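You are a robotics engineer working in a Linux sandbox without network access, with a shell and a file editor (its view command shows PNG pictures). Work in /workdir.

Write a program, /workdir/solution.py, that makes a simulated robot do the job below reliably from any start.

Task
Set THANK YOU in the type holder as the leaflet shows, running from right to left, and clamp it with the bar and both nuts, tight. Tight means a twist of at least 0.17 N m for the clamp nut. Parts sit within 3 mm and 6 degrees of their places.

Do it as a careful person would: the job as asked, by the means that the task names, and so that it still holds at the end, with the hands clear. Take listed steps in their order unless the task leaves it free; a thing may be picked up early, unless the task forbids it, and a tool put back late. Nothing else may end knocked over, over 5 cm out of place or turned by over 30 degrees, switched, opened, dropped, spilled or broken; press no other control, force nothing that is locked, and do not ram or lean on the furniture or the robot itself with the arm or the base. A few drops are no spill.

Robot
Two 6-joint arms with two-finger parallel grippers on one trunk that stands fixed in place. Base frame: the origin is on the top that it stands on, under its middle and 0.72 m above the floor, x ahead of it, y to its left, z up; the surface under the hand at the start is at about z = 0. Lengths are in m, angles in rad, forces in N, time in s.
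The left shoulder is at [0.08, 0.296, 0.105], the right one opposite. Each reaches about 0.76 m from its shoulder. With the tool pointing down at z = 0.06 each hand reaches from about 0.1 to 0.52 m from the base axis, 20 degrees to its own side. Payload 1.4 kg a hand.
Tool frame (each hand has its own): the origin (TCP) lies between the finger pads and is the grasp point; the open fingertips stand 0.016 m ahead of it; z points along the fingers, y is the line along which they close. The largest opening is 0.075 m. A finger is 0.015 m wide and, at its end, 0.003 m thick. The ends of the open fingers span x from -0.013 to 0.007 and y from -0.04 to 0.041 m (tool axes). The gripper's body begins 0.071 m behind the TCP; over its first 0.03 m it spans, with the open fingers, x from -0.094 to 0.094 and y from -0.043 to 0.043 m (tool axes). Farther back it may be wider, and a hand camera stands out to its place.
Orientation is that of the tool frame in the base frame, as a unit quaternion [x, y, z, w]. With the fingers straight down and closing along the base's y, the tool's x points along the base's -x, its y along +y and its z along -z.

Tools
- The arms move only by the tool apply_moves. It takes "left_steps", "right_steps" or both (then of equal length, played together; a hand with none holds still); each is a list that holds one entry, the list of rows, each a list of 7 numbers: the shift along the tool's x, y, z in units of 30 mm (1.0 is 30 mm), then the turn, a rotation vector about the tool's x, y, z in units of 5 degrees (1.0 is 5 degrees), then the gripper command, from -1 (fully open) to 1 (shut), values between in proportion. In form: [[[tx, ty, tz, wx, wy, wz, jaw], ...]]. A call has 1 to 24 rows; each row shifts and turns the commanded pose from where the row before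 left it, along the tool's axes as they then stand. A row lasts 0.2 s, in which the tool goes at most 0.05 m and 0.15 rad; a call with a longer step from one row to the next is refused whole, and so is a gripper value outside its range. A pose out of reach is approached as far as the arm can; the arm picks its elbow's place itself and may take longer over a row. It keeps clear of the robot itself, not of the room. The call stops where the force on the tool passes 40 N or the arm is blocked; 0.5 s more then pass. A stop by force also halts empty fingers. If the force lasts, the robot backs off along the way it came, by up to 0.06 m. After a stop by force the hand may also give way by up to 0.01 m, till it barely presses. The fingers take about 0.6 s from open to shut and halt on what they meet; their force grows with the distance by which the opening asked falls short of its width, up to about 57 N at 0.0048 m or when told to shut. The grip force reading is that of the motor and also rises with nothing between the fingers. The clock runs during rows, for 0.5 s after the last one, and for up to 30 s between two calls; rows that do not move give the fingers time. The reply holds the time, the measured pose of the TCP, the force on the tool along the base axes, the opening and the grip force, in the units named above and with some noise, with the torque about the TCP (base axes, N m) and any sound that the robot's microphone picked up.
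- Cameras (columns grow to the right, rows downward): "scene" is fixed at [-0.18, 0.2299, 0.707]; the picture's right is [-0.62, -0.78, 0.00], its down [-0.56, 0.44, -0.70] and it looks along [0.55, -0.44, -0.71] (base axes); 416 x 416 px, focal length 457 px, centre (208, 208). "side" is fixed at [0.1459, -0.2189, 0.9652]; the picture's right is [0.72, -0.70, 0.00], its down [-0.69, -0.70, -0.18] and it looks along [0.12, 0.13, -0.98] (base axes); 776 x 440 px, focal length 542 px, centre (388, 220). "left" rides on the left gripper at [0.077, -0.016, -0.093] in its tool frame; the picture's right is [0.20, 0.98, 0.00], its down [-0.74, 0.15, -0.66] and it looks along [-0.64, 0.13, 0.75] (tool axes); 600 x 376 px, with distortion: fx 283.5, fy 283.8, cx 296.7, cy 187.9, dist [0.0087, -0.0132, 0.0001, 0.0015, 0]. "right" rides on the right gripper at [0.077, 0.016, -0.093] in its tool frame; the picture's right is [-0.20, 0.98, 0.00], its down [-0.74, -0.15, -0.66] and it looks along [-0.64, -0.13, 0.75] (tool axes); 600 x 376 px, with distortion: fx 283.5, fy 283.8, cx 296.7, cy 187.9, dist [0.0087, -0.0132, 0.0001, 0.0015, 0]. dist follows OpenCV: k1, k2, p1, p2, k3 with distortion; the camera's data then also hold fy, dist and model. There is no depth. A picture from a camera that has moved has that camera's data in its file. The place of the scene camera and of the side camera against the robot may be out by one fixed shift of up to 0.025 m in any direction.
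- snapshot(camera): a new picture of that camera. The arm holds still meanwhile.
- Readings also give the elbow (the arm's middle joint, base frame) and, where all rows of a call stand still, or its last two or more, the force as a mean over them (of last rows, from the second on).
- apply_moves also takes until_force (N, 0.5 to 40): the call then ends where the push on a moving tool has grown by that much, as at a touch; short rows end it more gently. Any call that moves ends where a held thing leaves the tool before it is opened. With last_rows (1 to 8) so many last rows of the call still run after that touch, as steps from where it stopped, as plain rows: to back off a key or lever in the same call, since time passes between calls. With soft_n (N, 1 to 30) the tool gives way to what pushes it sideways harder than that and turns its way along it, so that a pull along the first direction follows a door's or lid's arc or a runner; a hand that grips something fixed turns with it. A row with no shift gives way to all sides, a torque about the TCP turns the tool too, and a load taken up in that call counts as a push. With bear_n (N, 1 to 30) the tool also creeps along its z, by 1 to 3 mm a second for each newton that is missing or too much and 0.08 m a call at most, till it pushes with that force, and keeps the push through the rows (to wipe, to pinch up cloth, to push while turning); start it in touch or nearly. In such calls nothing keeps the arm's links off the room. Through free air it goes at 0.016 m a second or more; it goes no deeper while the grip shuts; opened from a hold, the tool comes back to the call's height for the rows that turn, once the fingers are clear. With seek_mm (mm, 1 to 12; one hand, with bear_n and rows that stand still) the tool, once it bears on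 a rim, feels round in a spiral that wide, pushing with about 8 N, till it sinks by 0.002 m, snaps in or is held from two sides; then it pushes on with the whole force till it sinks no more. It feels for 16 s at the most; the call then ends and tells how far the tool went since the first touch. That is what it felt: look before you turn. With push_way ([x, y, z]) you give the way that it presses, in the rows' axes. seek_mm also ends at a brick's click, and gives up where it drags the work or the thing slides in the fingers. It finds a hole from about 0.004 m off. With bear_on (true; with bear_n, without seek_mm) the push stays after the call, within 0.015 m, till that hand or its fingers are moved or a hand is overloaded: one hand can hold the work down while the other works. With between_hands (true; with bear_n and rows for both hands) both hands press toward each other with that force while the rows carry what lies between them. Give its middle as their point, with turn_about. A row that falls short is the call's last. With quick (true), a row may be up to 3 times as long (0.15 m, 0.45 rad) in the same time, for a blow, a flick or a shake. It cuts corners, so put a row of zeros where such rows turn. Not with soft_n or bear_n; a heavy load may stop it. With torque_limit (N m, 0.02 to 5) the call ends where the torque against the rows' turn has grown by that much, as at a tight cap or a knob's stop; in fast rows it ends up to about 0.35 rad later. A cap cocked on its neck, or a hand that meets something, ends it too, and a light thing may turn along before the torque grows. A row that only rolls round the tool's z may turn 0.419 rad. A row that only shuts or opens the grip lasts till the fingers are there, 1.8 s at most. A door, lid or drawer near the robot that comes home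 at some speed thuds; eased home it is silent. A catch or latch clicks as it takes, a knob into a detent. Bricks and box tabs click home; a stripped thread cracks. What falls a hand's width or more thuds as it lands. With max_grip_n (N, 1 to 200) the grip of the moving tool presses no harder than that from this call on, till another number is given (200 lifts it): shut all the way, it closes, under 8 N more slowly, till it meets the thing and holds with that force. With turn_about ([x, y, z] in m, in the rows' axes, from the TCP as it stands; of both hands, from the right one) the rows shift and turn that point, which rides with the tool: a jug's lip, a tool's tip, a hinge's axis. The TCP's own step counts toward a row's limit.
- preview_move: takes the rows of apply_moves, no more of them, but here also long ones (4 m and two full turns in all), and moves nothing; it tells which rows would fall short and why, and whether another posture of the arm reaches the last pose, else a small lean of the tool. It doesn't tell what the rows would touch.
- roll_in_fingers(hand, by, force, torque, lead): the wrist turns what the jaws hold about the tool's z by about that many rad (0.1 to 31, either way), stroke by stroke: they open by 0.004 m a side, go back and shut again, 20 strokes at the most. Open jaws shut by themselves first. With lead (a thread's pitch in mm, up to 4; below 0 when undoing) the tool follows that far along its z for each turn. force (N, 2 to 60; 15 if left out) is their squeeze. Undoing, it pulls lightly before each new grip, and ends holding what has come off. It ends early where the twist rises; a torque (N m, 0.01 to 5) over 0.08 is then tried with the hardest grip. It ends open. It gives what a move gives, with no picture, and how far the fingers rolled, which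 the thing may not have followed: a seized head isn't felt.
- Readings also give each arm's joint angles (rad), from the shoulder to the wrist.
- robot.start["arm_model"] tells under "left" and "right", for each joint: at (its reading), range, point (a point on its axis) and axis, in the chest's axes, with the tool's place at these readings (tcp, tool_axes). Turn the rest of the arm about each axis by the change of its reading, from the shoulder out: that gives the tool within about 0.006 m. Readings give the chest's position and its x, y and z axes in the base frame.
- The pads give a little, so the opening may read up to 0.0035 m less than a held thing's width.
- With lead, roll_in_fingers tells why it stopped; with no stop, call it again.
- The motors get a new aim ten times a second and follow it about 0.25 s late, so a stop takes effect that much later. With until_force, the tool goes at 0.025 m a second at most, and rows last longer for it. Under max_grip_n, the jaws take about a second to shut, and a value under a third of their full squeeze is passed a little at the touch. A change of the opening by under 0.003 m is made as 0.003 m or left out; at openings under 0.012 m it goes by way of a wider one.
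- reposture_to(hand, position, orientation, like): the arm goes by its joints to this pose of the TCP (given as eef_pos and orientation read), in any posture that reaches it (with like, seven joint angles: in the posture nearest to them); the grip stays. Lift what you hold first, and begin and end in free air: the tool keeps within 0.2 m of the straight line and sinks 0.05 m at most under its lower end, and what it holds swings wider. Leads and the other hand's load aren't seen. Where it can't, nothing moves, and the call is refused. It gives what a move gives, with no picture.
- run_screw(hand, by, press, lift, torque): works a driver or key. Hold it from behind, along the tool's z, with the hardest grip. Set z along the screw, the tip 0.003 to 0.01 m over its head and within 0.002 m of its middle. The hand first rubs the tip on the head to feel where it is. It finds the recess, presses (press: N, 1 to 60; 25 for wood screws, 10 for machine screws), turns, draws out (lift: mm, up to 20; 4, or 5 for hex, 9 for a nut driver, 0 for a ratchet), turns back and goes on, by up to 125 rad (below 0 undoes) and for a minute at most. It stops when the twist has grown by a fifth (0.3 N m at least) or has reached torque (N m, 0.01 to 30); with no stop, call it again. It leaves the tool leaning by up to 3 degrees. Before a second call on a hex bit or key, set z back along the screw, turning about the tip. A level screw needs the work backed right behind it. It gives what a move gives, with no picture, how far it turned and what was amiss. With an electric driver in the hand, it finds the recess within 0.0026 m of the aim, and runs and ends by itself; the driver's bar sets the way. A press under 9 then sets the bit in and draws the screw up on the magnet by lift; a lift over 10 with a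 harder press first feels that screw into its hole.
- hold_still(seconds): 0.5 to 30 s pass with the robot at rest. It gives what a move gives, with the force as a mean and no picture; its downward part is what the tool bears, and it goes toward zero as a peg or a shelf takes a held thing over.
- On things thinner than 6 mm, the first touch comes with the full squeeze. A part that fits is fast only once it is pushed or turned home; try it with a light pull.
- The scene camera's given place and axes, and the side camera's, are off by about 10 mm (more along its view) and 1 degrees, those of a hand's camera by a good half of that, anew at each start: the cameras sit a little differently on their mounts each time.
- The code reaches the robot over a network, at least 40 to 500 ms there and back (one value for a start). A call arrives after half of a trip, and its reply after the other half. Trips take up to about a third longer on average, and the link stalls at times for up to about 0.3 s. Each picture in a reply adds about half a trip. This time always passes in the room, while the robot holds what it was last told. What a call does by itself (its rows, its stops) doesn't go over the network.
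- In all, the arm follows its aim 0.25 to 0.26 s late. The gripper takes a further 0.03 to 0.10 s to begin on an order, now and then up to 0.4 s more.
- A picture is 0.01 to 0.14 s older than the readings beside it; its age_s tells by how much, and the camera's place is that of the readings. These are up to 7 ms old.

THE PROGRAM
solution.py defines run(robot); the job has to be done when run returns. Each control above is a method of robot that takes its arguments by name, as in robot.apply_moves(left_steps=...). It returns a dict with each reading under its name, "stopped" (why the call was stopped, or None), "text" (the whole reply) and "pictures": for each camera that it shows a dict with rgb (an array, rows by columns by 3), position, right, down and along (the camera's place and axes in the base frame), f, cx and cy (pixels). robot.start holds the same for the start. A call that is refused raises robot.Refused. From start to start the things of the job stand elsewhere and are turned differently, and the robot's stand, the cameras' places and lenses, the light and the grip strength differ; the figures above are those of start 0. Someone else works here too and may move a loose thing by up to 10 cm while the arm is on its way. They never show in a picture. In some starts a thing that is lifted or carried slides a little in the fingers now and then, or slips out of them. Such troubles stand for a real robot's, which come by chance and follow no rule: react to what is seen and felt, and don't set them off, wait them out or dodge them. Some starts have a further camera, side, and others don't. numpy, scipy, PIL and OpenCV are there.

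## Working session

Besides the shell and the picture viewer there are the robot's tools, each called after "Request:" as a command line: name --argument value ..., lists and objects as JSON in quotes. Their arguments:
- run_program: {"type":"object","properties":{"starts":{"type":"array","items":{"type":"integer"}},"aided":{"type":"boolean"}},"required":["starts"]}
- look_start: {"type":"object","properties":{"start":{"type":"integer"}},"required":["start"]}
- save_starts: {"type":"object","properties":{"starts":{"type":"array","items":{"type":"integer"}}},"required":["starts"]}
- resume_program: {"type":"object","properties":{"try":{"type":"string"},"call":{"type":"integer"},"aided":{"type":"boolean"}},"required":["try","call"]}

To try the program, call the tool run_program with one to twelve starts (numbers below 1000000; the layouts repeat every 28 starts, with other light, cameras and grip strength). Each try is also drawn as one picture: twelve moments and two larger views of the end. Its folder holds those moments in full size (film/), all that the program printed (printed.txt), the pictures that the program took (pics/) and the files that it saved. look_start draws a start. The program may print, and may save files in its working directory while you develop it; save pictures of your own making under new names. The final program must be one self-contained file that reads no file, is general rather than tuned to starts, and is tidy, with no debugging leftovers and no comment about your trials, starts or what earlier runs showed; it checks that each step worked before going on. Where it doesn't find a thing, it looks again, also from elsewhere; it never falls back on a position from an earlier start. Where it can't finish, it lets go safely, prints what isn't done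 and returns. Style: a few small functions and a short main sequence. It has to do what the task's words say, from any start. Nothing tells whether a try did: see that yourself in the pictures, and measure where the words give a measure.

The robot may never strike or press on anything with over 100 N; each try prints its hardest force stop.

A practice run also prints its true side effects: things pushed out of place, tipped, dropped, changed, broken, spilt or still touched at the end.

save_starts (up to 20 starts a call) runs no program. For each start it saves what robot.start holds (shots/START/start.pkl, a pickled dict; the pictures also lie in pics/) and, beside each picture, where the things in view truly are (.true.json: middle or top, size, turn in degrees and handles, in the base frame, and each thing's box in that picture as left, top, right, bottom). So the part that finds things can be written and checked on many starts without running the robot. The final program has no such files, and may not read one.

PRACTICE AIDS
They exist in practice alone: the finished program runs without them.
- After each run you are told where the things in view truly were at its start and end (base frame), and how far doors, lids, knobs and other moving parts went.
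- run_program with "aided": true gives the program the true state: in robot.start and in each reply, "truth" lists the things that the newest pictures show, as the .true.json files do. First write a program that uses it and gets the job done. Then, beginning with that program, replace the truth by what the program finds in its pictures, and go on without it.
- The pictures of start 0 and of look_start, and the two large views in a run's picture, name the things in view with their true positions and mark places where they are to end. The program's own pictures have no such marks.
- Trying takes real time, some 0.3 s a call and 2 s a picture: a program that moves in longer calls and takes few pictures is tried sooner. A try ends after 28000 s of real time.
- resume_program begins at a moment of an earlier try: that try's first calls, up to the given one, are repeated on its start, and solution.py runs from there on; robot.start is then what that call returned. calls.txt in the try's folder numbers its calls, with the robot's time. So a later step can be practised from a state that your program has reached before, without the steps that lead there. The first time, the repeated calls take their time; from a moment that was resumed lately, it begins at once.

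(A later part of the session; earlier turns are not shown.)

```bash
cd /workdir && wc -l src/*.py && cat src/a_geometry.py src/b_view.py
```

```text
  156 src/a_geometry.py
  212 src/b_view.py
  235 src/c_arm.py
  133 src/d_motion.py
  242 src/e_parts.py
  138 src/f_grips.py
   46 src/g_bench.py
  106 src/h_hands.py
   69 src/i_job.py
 1337 total
"""Set THANK YOU in the type holder and clamp it with the bar and both nuts.

All poses are 4x4 matrices in the holder's frame: the origin lies on the table under the
holder's middle, x runs to the right along the slot, y away from the robot, z up. The hand
camera is located against the mat and the holder in every picture, which also calibrates
the arm; parts are found by fitting their edges.
"""
import contextlib
import copy
import functools
import itertools

import cv2
import numpy as np
from scipy.spatial import ConvexHull
from scipy.spatial.transform import Rotation

MM = 0.001
DEG = np.pi / 180
EX, EY, EZ = np.eye(3)


class Trouble(Exception):
    """A step did not work out."""


# ---------------------------------------------------------------- poses and solids

def unit(v):
    return v / (np.linalg.norm(v, axis=-1, keepdims=True) + 1e-12)


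def frame(turn=(0, 0, 0), place=(0, 0, 0)):
    """Poses from rotation vectors and positions."""
    turn, place = np.broadcast_arrays(np.asarray(turn, float), np.asarray(place, float))
    pose = np.zeros(turn.shape[:-1] + (4, 4))
    pose[..., :3, :3] = Rotation.from_rotvec(np.array(turn).reshape(-1, 3)).as_matrix().reshape(turn.shape + (3,))
    pose[..., :3, 3], pose[..., 3, 3] = place, 1
    return pose


def from_axes(x, z, place=(0, 0, 0)):
    """Poses with the given z axis and the x axis nearest to the given one."""
    x, z, place = np.broadcast_arrays(np.asarray(x, float), unit(np.asarray(z, float)), place)
    y = unit(np.cross(z, x))
    pose = frame(place=place)
    pose[..., :3, :3] = np.stack([np.cross(y, z), y, z], -1)
    return pose


def inv(pose):
    return np.linalg.inv(pose)


def carry(pose, points):
    return np.asarray(points) @ pose[..., :3, :3].swapaxes(-1, -2) + pose[..., None, :3, 3]


def gap(a, b):
    """Shift and rotation vector that lead from pose b to pose a."""
    turn = a[..., :3, :3] @ b[..., :3, :3].swapaxes(-1, -2)
    turn = Rotation.from_matrix(turn.reshape(-1, 3, 3)).as_rotvec().reshape(turn.shape[:-1])
    return np.concatenate([a[..., :3, 3] - b[..., :3, 3], turn], -1)


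def nudge(pose, step):
    """The inverse of gap: shift a pose and turn it about its own origin."""
    moved = frame(step[..., 3:]) @ pose
    moved[..., :3, 3] = pose[..., :3, 3] + step[..., :3]
    return moved


def shifted(pose, shift):
    return frame(place=shift) @ pose


def heading(angle):
    return np.stack([np.cos(angle), np.sin(angle), np.zeros_like(angle)], -1)


def grid(*axes):
    return np.stack(np.meshgrid(*axes, indexing='ij'), -1).reshape(-1, len(axes)).astype(float)


def outline(x, y, z):
    """The closed, counter-clockwise corner list of a level rectangle."""
    return np.array([[x[i], y[j], z] for i, j in ((0, 0), (1, 0), (1, 1), (0, 1), (0, 0))], float)


def along(lines, step):
    """Evenly spaced points and their directions on polylines, as an (n, 2, 3) array."""
    samples = []
    for line in lines:
        for a, b in itertools.pairwise(np.asarray(line, float)):
            n = max(1, round(np.linalg.norm(b - a) / step))
            samples += [(a + (b - a) * (k + .5) / n, unit(b - a)) for k in range(n)]
    return np.array(samples)


class Solid:
    """A convex body."""

    def __init__(self, corners):
        self.corners = np.asarray(corners, float)
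        planes = np.unique(ConvexHull(self.corners).equations.round(6) + 0., axis=0)
        self.normals, self.offsets = planes[:, :3], planes[:, 3]

    def moved(self, pose):
        return Solid(carry(pose, self.corners))

    def distance(self, points):
        """A lower bound of the distance, negative inside."""
        return (points @ self.normals.T + self.offsets).max(-1)

    def hides(self, points, eye, grow):
        """Whether the body, grown by a margin, stands between the points and the eye."""
        near = points @ self.normals.T + self.offsets - grow
        far = (eye @ self.normals.T + self.offsets - grow)[..., None, :]
        cross = near / np.where(near == far, 1e-12, near - far)
        return np.where(near > 0, np.where(far < near, cross, 2), 0).max(-1) < np.where(far > 0, np.where(near > 0, 0, cross), 1).min(-1)


def box(x, y, z):
    return Solid(grid(x, y, z))


# ---------------------------------------------------------------- the work place and the hand

MAT_X, MAT_Y, MAT_Z = (-.2692, .2694), (-.0797, .1692), .008
HOLDER_X, HOLDER_Y, HOLDER_Z = (-.1221, .1221), (-.0381, .0381), .030
SLOT_X, SLOT_Y, SLOT_Z = (-.0739, .0739), (-.01435, .0092), .021
MAT, HOLDER = box(MAT_X, MAT_Y, (0, MAT_Z)), box(HOLDER_X, HOLDER_Y, (MAT_Z, HOLDER_Z))
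MAT_EDGES = along([outline(MAT_X, MAT_Y, MAT_Z)], .005)
HOLDER_EDGES = along([outline(HOLDER_X, HOLDER_Y, HOLDER_Z)[::-1]], .003)
SLOT_EDGES = along([outline(SLOT_X, SLOT_Y, HOLDER_Z)], .002)
MAT_LINES = along([[(x, -.075, MAT_Z), (x, .165, MAT_Z)] for x in .0195 + .0254 * np.arange(-11, 10)] +
                  [[(-.265, y, MAT_Z), (.265, y, MAT_Z)] for y in .0075 + .0254 * np.arange(-3, 7)], .008)

OPEN = .075
TIP, FRONT = .016, .0065
FINGER_OUTER = MM * np.array([(6.5, 3.22, 15), (6.5, 5.18, 4), (6.5, 6.96, -6), (6.5, 9.59, -15),
                              (6.5, 15.85, -30), (6.5, 20.83, -42)])
FINGER_INNER = MM * np.array([(6.5, 0, 16), (-4.7, 0, 16), (-23.73, .47, -5), (-43.55, 1.55, -30)])
FINGER = [MM * np.array(part) for part in (
    [(6.5, 0, 16), (-4.7, 0, 16), (6.5, 3, 16), (-4.7, 3, 16), (6.5, 1, -10), (6.5, 7.7, -10), (-27.7, .7, -10), (-27.7, 7.7, -10)],
    [(6.5, 1, -10), (6.5, 7.7, -10), (-27.7, .7, -10), (-27.7, 7.7, -10), (6.5, 3, -48), (6.5, 24.5, -48), (-62, 3, -48), (-62, 24.5, -48)],
    [(6.5, 3, -48), (6.5, 25.5, -48), (-94, 3, -52), (-94, 25.5, -52), (6.5, 3, -71), (6.5, 25.5, -71), (-94, 3, -71), (-94, 25.5, -71)])]
PALM = box((-.094, .016), (-.065, .065), (-.105, -.0635))


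def both_fingers(points, width):
    return [points * [1, side, 1] + [0, side * width / 2, 0] for side in (1, -1)]


def hand_solids(width):
    return [Solid(corners) for part in FINGER for corners in both_fingers(part, width)] + [PALM]


# ---------------------------------------------------------------- pictures and edge fitting

def blur(image, sigma):
    return cv2.GaussianBlur(image, (0, 0), sigma)


def slopes(image):
    return cv2.Sobel(image, -1, 1, 0, scale=1 / 8), cv2.Sobel(image, -1, 0, 1, scale=1 / 8)


def doubled(normal):
    """Directions with their angle doubled, so that opposite ones agree."""
    x, y = normal[..., 0], normal[..., 1]
    return np.stack([x * x - y * y, 2 * x * y], -1)


class View:
    """A picture with its camera's pose and the hand that stands in front of it."""

    def __init__(self, picture, width=OPEN):
        self.picture, self.rgb = picture, np.asarray(picture['rgb'])
        self.size = np.array(self.rgb.shape[1::-1])
        self.focal = np.array([picture['f'], picture.get('fy', picture['f'])])
        self.centre = np.array([picture['cx'], picture['cy']]) - .5
        self.dist = np.array(picture.get('dist', np.zeros(5)), float)
        self.read = self.pose = from_axes(picture['right'], picture['along'], picture['position'])
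        self.width, self.mount, self.fields = width, None, {}

    @property
    def eye(self):
        return self.pose[:3, 3]

    @property
    def tool(self):
        return self.pose @ inv(self.mount)

    def project(self, points):
        local = (points - self.eye) @ self.pose[:3, :3]
        flat = np.clip(local[..., :2] / np.maximum(local[..., 2:], 1e-3), -3, 3)
        x, y = flat[..., 0], flat[..., 1]
        r = np.minimum(x * x + y * y, 2.2)
        k1, k2, p1, p2, k3 = self.dist
        gain = 1 + r * (k1 + r * (k2 + r * k3))
        bent = [x * gain + 2 * p1 * x * y + p2 * (r + 2 * x * x), y * gain + p1 * (r + 2 * y * y) + 2 * p2 * x * y]
        return np.stack(bent, -1) * self.focal + self.centre

    def inside(self, pixels, border=3):
        return ((pixels > border) & (pixels < self.size - 1 - border)).all(-1)

    def sample(self, image, pixels):
        """Read an image of any scale at pixel positions."""
        at = ((pixels + .5) * (image.shape[1] / self.size[0]) - .5).astype(np.float32).reshape(-1, 2)
        rows = np.resize(at, (len(at) // 1024 + 1, 1024, 2))
        values = cv2.remap(image, rows, None, cv2.INTER_LINEAR).reshape((-1,) + image.shape[2:])
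        return values[:len(at)].reshape(pixels.shape[:-1] + image.shape[2:])

    def field(self, name):
        if name not in self.fields:
            self.fields[name] = getattr(self, name)().astype(np.float32)
        return self.fields[name]

    def free(self):
        """1 where the room is seen, 0 on the hand and at the picture's border."""
        mask = np.ones(self.rgb.shape[:2], np.uint8)
        if self.mount is not None:
            for solid in hand_solids(self.width):
                pixels = self.project(carry(self.tool, solid.corners)).round().astype(np.int32)
                cv2.fillConvexPoly(mask, cv2.convexHull(pixels), 0)
        return cv2.erode(mask, np.ones((7, 7)), borderValue=0)

    def greenness(self):
        red, green, _ = cv2.split(blur(self.rgb.astype(np.float32), 1))
        return (green - red) / (green + red + 20)

    def borders(self):
        """The fall of the greenness: the outlines of the mat and of what lies on it."""
        return np.dstack(slopes(-self.field('greenness'))) * self.field('free')[..., None] / .025

    def lines(self):
        """Thin bright lines, by strength and doubled direction."""
        gx, gy = slopes(np.log(blur(self.rgb.astype(np.float32).mean(2), .8) + 15))
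        (xx, xy), (_, yy) = slopes(gx), slopes(gy)
        return np.dstack([yy - xx, -2 * xy]) / .008

    def edges(self):
        """Colour edges at twice the resolution, by strength and doubled direction."""
        image = cv2.resize(blur(self.rgb.astype(np.float32), .6), None, fx=2, fy=2, interpolation=cv2.INTER_CUBIC)
        gx, gy = slopes(image)
        field = blur(np.dstack([(gx * gx - gy * gy).sum(2), 2 * (gx * gy).sum(2)]), .8)
        field /= np.sqrt(np.linalg.norm(field, axis=2, keepdims=True)) + 1e-6
        return field / (.03 * cv2.resize(blur(self.rgb.astype(np.float32).mean(2), 5) + 40, None, fx=2, fy=2))[..., None]

    def rough(self):
        """Edges of capped strength, blurred for a search."""
        field = self.field('edges')
        return cv2.resize(blur(field / np.maximum(1, np.linalg.norm(field, axis=2, keepdims=True)), 2), tuple(self.size))

    def sees(self, points, solids=()):
        """Whether points are in the picture and hidden neither by the hand nor by the solids."""
        seen = self.inside(self.project(points))
        for solid in solids:
            seen[seen] = ~solid.hides(points[seen], self.eye, -.2 * MM)
        if self.mount is not None:
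            doubt = seen & (self.sample(self.field('free'), self.project(points)) < .5)
            local, hidden = carry(inv(self.tool), points[doubt]), False
            for solid in hand_solids(self.width):
                hidden = hidden | solid.hides(local, self.mount[:3, 3], .5 * MM)
            seen[doubt] = ~hidden
        return seen

    def normals(self, points, directions):
        """Pixels of edge points, the edges' normals there, and their length in pixels per metre."""
        pixels = self.project(points)
        run = (self.project(points + 1e-4 * directions) - pixels) / 1e-4
        return pixels, unit(run[..., ::-1] * [-1, 1]), np.linalg.norm(run, axis=-1)

    def hits(self, name, points, directions, reach):
        """Where a field peaks across model edges.

        Gives each point's pixels per metre of shift along the three axes, and the offsets and
        strengths of the peaks on its normal.
        """
        pixels, normal, _ = self.normals(points, directions)
        step = .5 if reach < 5 else 1
        offsets = np.arange(-reach - step, reach + 1.5 * step, step)
        values = self.sample(self.field(name), pixels[..., None, :] + offsets[:, None] * normal[..., None, :])
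        values = np.einsum('...sk,...k->...s', values, (normal if name == 'borders' else doubled(normal)).astype(np.float32))
        a, b, c = values[..., :-2], values[..., 1:-1], values[..., 2:]
        strength = np.where((b > a) & (b >= c) & (b > .2), np.minimum(b, 1 + .1 * b), 0)
        place = offsets[1:-1] + step * .5 * (a - c) / np.minimum(a - 2 * b + c, -1e-6)
        best = np.argsort(-strength, -1)[..., :3 if reach < 10 else 8]
        lever = [((self.project(points + 1e-5 * axis) - pixels) * normal).sum(-1) / 1e-5 for axis in np.eye(3)]
        return np.stack(lever, -1), np.take_along_axis(place, best, -1), np.take_along_axis(strength, best, -1)


def twist_rows(lever, points, pivot):
    """How edge points move across their edges as their body shifts, and turns about a pivot."""
    return np.concatenate([lever, np.cross(points - pivot, lever)], -1)


def settle(rows, places, strengths, sigmas, stiffness, pull, weights=1.):
    """The step that best lays edge points on their peaks, with ever narrower matching.

    Gives the step, the information matrix and each point's support, from 0 to about 1.
    """
    step = np.zeros(rows.shape[:-2] + rows.shape[-1:])
    for sigma in sigmas:
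        miss = places - rows @ step[..., None]
        share = strengths * np.exp(-.5 * (miss / sigma) ** 2)
        share *= np.asarray(weights)[..., None] / (share.sum(-1, keepdims=True) + .25) / sigma ** 2
        information = (rows.swapaxes(-1, -2) * share.sum(-1)[..., None, :]) @ rows + stiffness
        force = ((share * places).sum(-1)[..., None] * rows).sum(-2) + pull
        step = np.linalg.solve(information, force[..., None])[..., 0]
    miss = places - rows @ step[..., None]
    return step, information, (np.minimum(strengths, 1) * np.exp(-.5 * (miss / sigma) ** 2)).max(-1)


def landmarks(view, reach):
    """The mat's and the holder's edges in a view: rows for the camera's pose, and the peaks."""
    kinds = [('borders', MAT_EDGES), ('borders', HOLDER_EDGES)] if reach > 10 else [
        ('borders', MAT_EDGES), ('edges', HOLDER_EDGES), ('edges', SLOT_EDGES), ('lines', MAT_LINES)]
    found = []
    for name, model in kinds:
        points, directions = model[view.sees(model[:, 0], [HOLDER])].swapaxes(0, 1)
        lever, places, strengths = view.hits(name, points, directions, reach)
        found.append((-twist_rows(lever, points, view.eye), places, strengths))
    return [np.concatenate(column) for column in zip(*found)]


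def find_mat(pictures):
    """The holder's frame in the robot's, roughly, from the fixed cameras."""
    cells = grid(np.arange(-.3, .9, .01), np.arange(-.8, .8, .01), [MAT_Z])
    green = []
    for view in map(View, pictures):
        pixels = view.project(cells)
        green.append(np.clip(view.sample(view.field('greenness'), pixels) * 8, -.5, 1) * view.inside(pixels))
    green = np.mean(green, 0).reshape(120, 160).astype(np.float32)
    best = []
    for angle in np.arange(0, 360, 2) * DEG:
        x, y, _ = (grid(np.arange(-35, 36), np.arange(-35, 36), [0]) * .01 @ frame(angle * EZ)[:3, :3]).T
        beyond = np.maximum(np.abs(x) - MAT_X[1], np.abs(y - np.mean(MAT_Y)) - np.ptp(MAT_Y) / 2)
        holder = (np.abs(x) < HOLDER_X[1]) & (np.abs(y) < HOLDER_Y[1])
        match = cv2.filter2D(green, -1, np.where(holder, -1., np.where(beyond < 0, 1., -1. * (beyond < .04))).reshape(71, 71))
        match = np.where(cells @ heading(angle + np.pi / 2) > 0, match.ravel(), -np.inf)
        best.append((match.max(), angle, cells[match.argmax()] * [1, 1, 0]))
    _, angle, place = max(best, key=lambda entry: entry[0])
    return frame(angle * EZ, place)


def find_mount(views, nominal):
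    """The hand camera's true pose in the tool frame, from the open fingers in its pictures."""
    lines = [FINGER_OUTER[:3], FINGER_OUTER[3:], FINGER_INNER, MM * np.array([(6.5, .7, 16), (6.5, 2.2, 16)])]
    points, directions = along([side for line in lines for side in both_fingers(line, OPEN)], 1.5 * MM).swapaxes(0, 1)
    view = View(dict(views[0].picture))
    view.pose = nominal
    view.fields = {name: np.median([other.field(name) for other in views], 0) for name in ('edges', 'rough')}
    shifts = grid(*[np.arange(-24, 25, 1.5) * MM] * 3)
    wanted = doubled(view.normals(points, directions)[1])
    score = [(view.sample(view.fields['rough'], view.project(points - part[:, None])) * wanted).sum((1, 2))
             for part in np.array_split(shifts, 16)]
    view.pose = shifted(nominal, shifts[np.concatenate(score).argmax()])
    stiffness = np.diag(np.repeat([.02, .003], 3) ** -2)
    for reach in (4, 3, 2):
        lever, places, strengths = view.hits('edges', points, directions, reach)
        step, _, support = settle(-twist_rows(lever, points, view.eye), places, strengths,
                                  np.geomspace(reach / 2, .5, 5), stiffness, stiffness @ gap(nominal, view.pose))
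        view.pose = nudge(view.pose, step)
    if support.mean() < .5:
        raise Trouble('the fingers are not recognised in the hand camera')
    return view.pose
```

```bash
cd /workdir && cat src/c_arm.py src/d_motion.py
```

```text
# ---------------------------------------------------------------- the arm

BAND = DEG * np.array([.35, 1.1, .8, .78, .78, .65])
PLAY = DEG * np.array([.16, .05, .03, .09, .14, .06])
LEADS, JERK = np.outer([-1, 1], BAND + PLAY), .2 * DEG
SOME_JOINTS = grid(*[(0, 1)] * 6)[1:]
SPREAD = np.repeat([.04, .06, .06, .0008, .001, .003, .0012], [3, 3, 6, 6, 3, 3, 6])


class Chain:
    """The nominal kinematics of an arm in the robot's frame."""

    def __init__(self, start, side):
        model, chest = start['arm_model'][side], np.array(start['chest position'])
        self.rest, self.limits, points, axes = (np.delete(np.array(model[key], float), 2, 0)
                                                for key in ('at', 'range', 'point', 'axis'))
        self.points, self.axes = points + chest, unit(axes)
        self.home = from_axes(model['tool_axes'][0], model['tool_axes'][2], model['tcp'] + chest)

    def links(self, joints):
        turns = frame(self.axes * (joints - self.rest)[..., None]) @ frame(place=-self.points)
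        turns[..., :3, 3] += self.points
        return np.stack(list(itertools.accumulate(np.moveaxis(turns, -3, 0), np.matmul)), -3)

    def forward(self, joints):
        return self.links(joints)[..., -1, :, :] @ self.home

    def inverse(self, goals, seed=None):
        """Joint angles for tool poses, and how far they stay from their limits (negative: no solution)."""
        if seed is None:
            out = goals[..., :3, 3] - .19 * goals[..., :3, 2] - .044 * goals[..., :3, 0] - self.points[0]
            seed = [0, .2, 1.5, 1.2, 1.57, 0] + np.arctan2(out[..., 1:2], out[..., :1]) * self.axes[0, 2] * np.eye(6)[0]
            near = inv(self.forward(seed)) @ goals
            seed[..., 5] = np.arctan2(near[..., 1, 0], near[..., 0, 0]) * np.sign(self.axes[5] @ self.home[:3, 2])
        joints = np.broadcast_to(seed, goals.shape[:-2] + (6,))
        for _ in range(14):
            links = self.links(joints)
            pose = links[..., -1, :, :] @ self.home
            miss = gap(goals, pose)
            if np.abs(miss).max() < 1e-6:
                break
            axes = (links[..., :3, :3] @ self.axes[..., None])[..., 0]
            slope = twist_rows(axes, carry(links, self.points[:, None])[..., 0, :], pose[..., None, :3, 3])[..., [3, 4, 5, 0, 1, 2]]
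            step = np.linalg.solve(slope @ slope.swapaxes(-1, -2) + 1e-5 * np.eye(6), slope @ miss[..., None])[..., 0]
            joints = joints + step * .5 / np.maximum(.5, np.abs(step).max(-1, keepdims=True))
        room = np.minimum(joints - self.limits[:, 0] - [0, 0, .25, 0, .3, 0], self.limits[:, 1] - joints).min(-1)
        return joints, np.where(np.abs(miss).max(-1) < 1e-4, room, -1)


class Arm:
    """An arm with its camera, calibrated in the holder's frame as it goes."""

    def __init__(self, robot, side, holder):
        self.robot, self.side, self.chain = robot, side, Chain(robot.start, side)
        self.base, self.state, self.doubt = inv(holder), np.zeros(30), np.diag(SPREAD ** 2)
        self.nominal = self.mount = inv(self.chain.home) @ View(robot.start['pictures'][side]).read
        self.reply, self.joints, self.lag = robot.start, self.chain.rest, np.zeros(6)
        self.aim, self.seen, self.opening, self.adrift = self.chain.rest, self.chain.rest, OPEN, True
        self.leads, self.walls = LEADS, []

    def reading(self, name):
        return np.array(self.reply[f'{self.side}_{name}'])

    @property
    def width(self):
        return float(self.reading('gripper_width'))

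    def ends(self, state):
        return nudge(self.base, state[..., :6]), frame(state[..., 21:24], state[..., 18:21])

    def bend(self, state, lag):
        """The links' angles less the motors'."""
        return state[..., 6:12] + state[..., 24:] - lag * (PLAY + state[..., 12:18])

    def tool_at(self, joints, lag=0, state=None):
        state = self.state if state is None else state
        base, flange = self.ends(state)
        return base @ self.chain.forward(joints + self.bend(state, lag)) @ flange

    @property
    def tool(self):
        return self.tool_at(self.joints, self.lag)

    def solve(self, tools, seed=None):
        """Motor angles for true tool poses, and their room to the limits."""
        base, flange = self.ends(self.state)
        joints = self.chain.inverse(inv(base) @ tools @ inv(flange), seed)[0] - self.bend(self.state, 0)
        miss = np.abs(gap(self.tool_at(joints), tools)).max(-1)
        return joints, np.where(miss < 1e-4, self.chain.inverse(self.chain.forward(joints), joints)[1], -1)

    def track(self, joints):
        self.lag = np.clip(self.lag + (joints - self.joints) / PLAY, -1, 1)
        self.joints = joints

    def call(self, name, **arguments):
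        self.reply = getattr(self.robot, name)(**arguments)
        self.track(np.delete(self.reading('joint angles'), 2))

    def rows(self, aims):
        """The rows of a move that takes the motors' aims through the given angles."""
        poses = self.chain.forward(np.vstack([self.aim, aims]))
        rows = gap(inv(poses[:-1]) @ poses[1:], np.eye(4)) / np.repeat([.03, 5 * DEG], 3)
        return np.c_[rows, np.full(len(rows), 1 - 2 * self.opening / OPEN)]

    def between(self, aims, pace=1.):
        """Joint angles a row apart, on straight lines through the given ones."""
        steps = []
        for a, b in itertools.pairwise([self.aim, *aims]):
            probe = self.chain.forward(np.linspace(a, b, 17))
            speed = np.linalg.norm(gap(probe[1:], probe[:-1]).reshape(16, 2, 3), axis=2) / [.045, .14]
            steps += list(np.linspace(a, b, int(16 * speed.max() / pace) + 2)[1:])
        return steps

    def allows(self, *goals):
        """Whether the arm can go through the postures without meeting the robot."""
        self.anchor()
        steps = self.between(goals)
        rows = self.rows([part[-1] for part in np.array_split(steps, min(24, len(steps)))])
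        with contextlib.suppress(self.robot.Refused):
            return 'every row is in reach' in self.robot.preview_move(**{f'{self.side}_steps': [rows.tolist()]})['text']
        return False

    def play(self, aims, pace=1., **options):
        """Send the motors' aims through the given angles and let the arm settle."""
        rows = self.rows(self.between(aims, pace) + 3 * [aims[-1]])
        for part in np.array_split(rows, -(-len(rows) // 24)):
            self.call('apply_moves', **{f'{self.side}_steps': [part.tolist()]}, **options)
            cut = self.reply['stopped'] or next((key for key in self.reply if 'out of reach' in key), None)
            if cut:
                self.aim, self.adrift = self.joints, True
                raise Trouble(cut)
        self.aim = aims[-1]

    def grip(self, opening, force=200):
        self.opening = opening
        self.play([self.aim], max_grip_n=force)

    def anchor(self):
        """After a call was cut short, make the commanded pose known again."""
        if self.adrift:
            pose, joints = self.chain.forward(self.joints), self.joints
            with contextlib.suppress(self.robot.Refused):
                self.call('reposture_to', hand=self.side, position=pose[:3, 3].tolist(), like=np.insert(joints, 2, 0).tolist(),
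                          orientation=Rotation.from_matrix(pose[:3, :3]).as_quat().tolist())
                self.aim, self.adrift = joints, False

    @property
    def posture(self):
        """The joint angles, less the play that the last move has taken up."""
        return self.joints + self.bend(self.state, self.lag) - self.bend(self.state, 0)

    def swing(self, *goals, free=True, **options):
        """Move through postures, leading each motor by its friction; moves in free air tell how much that is."""
        self.anchor()
        aims, lead = [], self.aim - self.posture
        for a, b in itertools.pairwise([self.posture, *goals]):
            ways = np.array([a - b, b - a]) > .05 * DEG
            lead, before = np.select(ways, self.leads, lead), lead
            aims += [a + lead, b + lead][int(np.all(lead == before)):]
        self.play(aims, **options)
        if free:
            lesson = (.25 * ways + .2 * ways.any(0)) * np.clip(b - self.posture, -.8 * DEG, .8 * DEG)
            self.leads = np.clip(LEADS + .98 * (self.leads - LEADS) + lesson, LEADS - 1.3 * DEG, LEADS + 1.3 * DEG)

    def postures(self, tools):
        joints, room = self.solve(np.asarray(tools), self.joints)
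        if np.any(room < 0):
            raise Trouble('a pose is out of reach')
        return joints

    def follow(self, *tools):
        """Go gently through tool poses at which the hand may touch something."""
        self.swing(*self.postures(tools), free=False, pace=.3)

    def slopes(self, posture):
        """How the tool moves with each joint."""
        return gap(self.tool_at(posture + 1e-5 * np.eye(6)), self.tool_at(posture)) / 1e-5

    def reach(self, tool, leeway, tries=5):
        """Bring the tool near a pose in free air. The joints jerk, so as few as possible do the correcting."""
        self.swing(self.postures(tool))
        for _ in range(tries):
            print('  miss', gap(self.tool, tool) * np.repeat([1000, 57.3], 3))  #DEV
            miss = gap(tool, self.tool) / leeway
            if np.linalg.norm(miss) < 1:
                break
            slopes = self.slopes(self.posture) / leeway * SOME_JOINTS[..., None]
            steps = np.linalg.solve(slopes @ slopes.swapaxes(1, 2) + np.eye(6) / (3 * DEG) ** 2, slopes @ miss[:, None])
            left = ((miss - (steps * slopes).sum(1)) ** 2).sum(1) + ((slopes * JERK) ** 2).sum((1, 2))
            self.swing(self.posture + steps[left.argmin(), :, 0])

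    def snapshot(self):
        view = View(self.robot.snapshot(camera=self.side)['pictures'][self.side], self.width)
        self.track(self.chain.inverse(view.read @ inv(self.nominal), self.joints)[0])
        view.joints, view.lag, view.mount = self.joints, self.lag, self.mount
        return view

    def predict(self, view):
        """Set a view's pose from the calibration; gives that pose's slope by the calibration's terms."""
        poses = self.tool_at(view.joints, view.lag, self.state + 1e-6 * np.eye(31, 30, -1)) @ self.mount
        view.pose, view.mount = poses[0], self.mount
        return gap(poses[1:], poses[0]).T / 1e-6

    def locate(self, view):
        """Fit a view to the mat and the holder, and learn from it. Gives the share of edges found."""
        keep = np.r_[np.ones(24), np.full(6, np.exp(-np.abs(view.joints - self.seen).max() / .3 - .1))]
        self.state, self.seen = self.state * keep, view.joints
        self.doubt = self.doubt * np.outer(keep, keep) + np.diag((1 - keep ** 2) * SPREAD ** 2)
        slope = self.predict(view)
        stiffness = inv(slope @ self.doubt @ slope.T + np.diag(np.repeat([.1 * MM, .0003], 3) ** 2))
        expected = view.pose
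        for reach in (6, 2.5):
            step, information, support = settle(*landmarks(view, reach), np.geomspace(reach / 2, .6, 5), stiffness,
                                                stiffness @ gap(expected, view.pose), .1)
            view.pose = nudge(view.pose, step)
        gain = self.doubt @ slope.T @ stiffness
        self.state = self.state + gain @ gap(view.pose, expected)
        self.doubt = self.doubt - gain @ (inv(stiffness) - inv(information)) @ gain.T
        return support.sum() / (len(support) + 10)

    def calibrate(self, views):
        """Find the camera's mount, the arm's base and the joints' offsets from a few views of the mat."""
        self.mount = find_mount(views, self.nominal)
        stiffness = np.diag(SPREAD ** -2)
        for reach in (90, 70, 50, 35, 25, 16, 11, 8, 5, 4):
            found = []
            for view in views:
                slope = self.predict(view)
                rows, places, strengths = landmarks(view, reach)
                found.append((rows @ slope, places, strengths))
            self.state += settle(*map(np.concatenate, zip(*found)), np.geomspace(reach / 2, reach / 4, 4), stiffness,
                                 -stiffness @ self.state, .1)[0]
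        return [self.locate(view) for view in views]


# ---------------------------------------------------------------- moving and looking

SAFE_Z = .062
RESTS = [box((x - .004, x + .004), (.095, .145), (MAT_Z, .018)) for x in (-.07, .07)]
STUD_X, STUD_Y, STUD_Z = (.104, -.104), -.022, .042
STUDS = [box((x - .003, x + .003), (STUD_Y - .003, STUD_Y + .003), (HOLDER_Z, STUD_Z)) for x in STUD_X]
WRIST = [box((-.01, .105), (-.005, .04), (-.135, -.088)), box((-.09, 0), (-.045, .045), (-.27, -.105))]


def down(yaw, pitch=0., roll=0.):
    """Tool poses with the fingers down and the camera looking along a heading."""
    yaw, pitch, roll = (np.asarray(angle)[..., None] for angle in (yaw, pitch, roll))
    return frame(yaw * EZ) @ np.diag([-1., 1, -1, 1]) @ frame(pitch * EY) @ frame(roll * EX)


def leaflet(left=-.33, right=.3):
    return Solid([(x, y, z) for x in (left, right) for y, z in ((.209, 0), (.4, .265), (.42, 0))])


def furniture(arm):
    """The robot's pole and the arm's own foot."""
    base = arm.ends(arm.state)[0]
    ring = heading(np.arange(8) * np.pi / 4)
    return [Solid(carry(base, np.vstack([ring * radius, ring * radius + height * EZ]) + place * (1 - EZ)))
            for place, radius, height in ((np.zeros(3), .065, .8), (arm.chain.points[0], .055, .3))]


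def hull(arm, load=()):
    """Points that span the hand and its load, in the tool frame."""
    return np.vstack([solid.corners for solid in hand_solids(max(arm.opening, arm.width)) + WRIST] + list(load))


def aloft(arm, tools, load=(), height=SAFE_Z):
    """Whether the hand and its load are above all parts and off the tall things."""
    points = carry(tools, hull(arm, load))
    return (points[..., 2].min(-1) > height) & np.all([solid.distance(points).min(-1) > .008 for solid in arm.walls], 0)


def raised(arm, joints, load=()):
    """The nearest posture above the given one from which the arm can travel."""
    tool = arm.tool_at(joints)
    rise = max(0, SAFE_Z + .01 - carry(tool, hull(arm, load))[:, 2].min())
    out = unit((tool[:3, 3] - carry(arm.base, arm.chain.points)[0]) * (1 - EZ))
    steps = [np.r_[rise * EZ, np.cross(out, EZ) * lean] for lean in np.arange(0, 25, 3) * DEG]
    options, room = arm.solve(nudge(np.tile(tool, (len(steps), 1, 1)), np.array(steps)), joints)
    return options[np.argmax(np.minimum(room, .02))] if room.max() > 0 else joints


def travel(arm, goal, load=(), then=()):
    """Go to a posture over everything that lies on the table, if the postures after it are allowed too."""
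    start, end = raised(arm, arm.joints, load), raised(arm, goal, load)
    middle = arm.solve(shifted(down(np.pi / 2), [0, -.03, .13]))[0]
    for blend in (0, .25, .5, .75, 1):
        vias = [np.r_[(posture + blend * (middle - posture))[:5], posture[5]] for posture in (start, end)]
        route = [start, *vias, end]
        path = np.concatenate([np.linspace(a, b, 12)[1:-1] for a, b in itertools.pairwise(route) if np.any(a != b)] + [vias])
        if (blend == 1 or aloft(arm, arm.tool_at(path), load, SAFE_Z - .008).all()) and arm.allows(*route, goal, *then):
            return arm.swing(*route, goal)
    raise Trouble('there is no way to a pose')


def viewpoints(arm, targets, distance, step):
    """Postures from which the camera sees one of the targets just ahead of the fingers."""
    turns = down(*(grid(np.arange(0, 360, step), [-18, 5, 28], [-25, 0, 25]) * DEG).T)
    spot = arm.mount[:3, 3] + distance * np.array([-.42, 0, .91])
    tools = (frame(place=targets)[:, None] @ turns @ frame(place=-spot)).reshape(-1, 4, 4)
    tools = tools[aloft(arm, tools, height=.05)]
    joints, room = arm.solve(tools)
    return joints[room > .06], tools[room > .06]


def choose_views(arm, targets, cells, distance, count, known=()):
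    """Postures that show the cells well and from different sides, in a short order."""
    joints, tools = viewpoints(arm, targets, distance, 20 if len(targets) < 5 else 40)
    lens = View(arm.robot.start['pictures'][arm.side])
    lens.pose, lens.mount = arm.mount, arm.mount

    def worth(tool):
        pixels = lens.project(carry(inv(tool), cells))
        rays = cells - (tool @ arm.mount)[..., None, :3, 3]
        sharp = np.minimum(1, distance / np.linalg.norm(rays, axis=-1)) ** 3 * -unit(rays)[..., 2]
        return sharp * lens.sample(cv2.erode(lens.field('free'), np.ones((25, 25)), borderValue=0), pixels), unit(rays)

    def served(gains, rays, gain, ray):
        return gains * (1 - gain * (.45 + .55 * np.exp(-np.linalg.norm(rays - ray, axis=-1) / .5)))

    gains, rays = worth(tools)
    gains *= (1 - .8 * (1 + tools[:, 2, 2]))[:, None]
    for view in known:
        gains = served(gains, rays, *worth(view.tool))
    chosen, order = [], [arm.joints]
    for _ in range(min(count, len(joints))):
        best = (gains.sum(1) / (1 + .1 * np.abs(joints - arm.joints).max(1))).argmax()
        gains = served(gains, rays, *worth(tools[best]))
        chosen.append(joints[best])
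    while chosen:
        order.append(chosen.pop(np.argmin(np.abs((chosen - order[-1]) * [3, 3, 3, 1, 1, 1]).max(1))))
    return order[1:]


def look(arm):
    view = arm.snapshot()
    view.support = arm.locate(view)
    return view


def take_views(arm, postures):
    views = []
    for posture in postures:
        with contextlib.suppress(Trouble):
            travel(arm, posture)
            views.append(look(arm))
    return views


def prepare(robot):
    """Park the left arm and calibrate the right one over the mat."""
    pictures = robot.start['pictures']
    holder = find_mat([pictures[name] for name in ('scene', 'side') if name in pictures])
    idle, arm = Arm(robot, 'left', holder), Arm(robot, 'right', holder)
    idle.swing(idle.chain.inverse(shifted(down(80 * DEG), [.1, .5, .14]))[0])
    views = []
    for x, y, yaw in ((.17, -.07, 90), (.1, -.02, 30), (-.05, -.02, 20), (-.12, -.07, 90), (-.1, .04, 165), (.08, .01, 130)):
        joints, room = arm.solve(shifted(down(yaw * DEG + np.array([0, -.3, .3, -.6])), [x, y, .12]))
        if room.max() > .03:
            arm.swing(joints[np.argmax(room > .03)])
            views.append(arm.snapshot())
    if np.median(arm.calibrate(views)) < .4:
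        raise Trouble('the mat is not recognised')
    arm.walls = [leaflet(), *furniture(arm)]
    return arm, views
```

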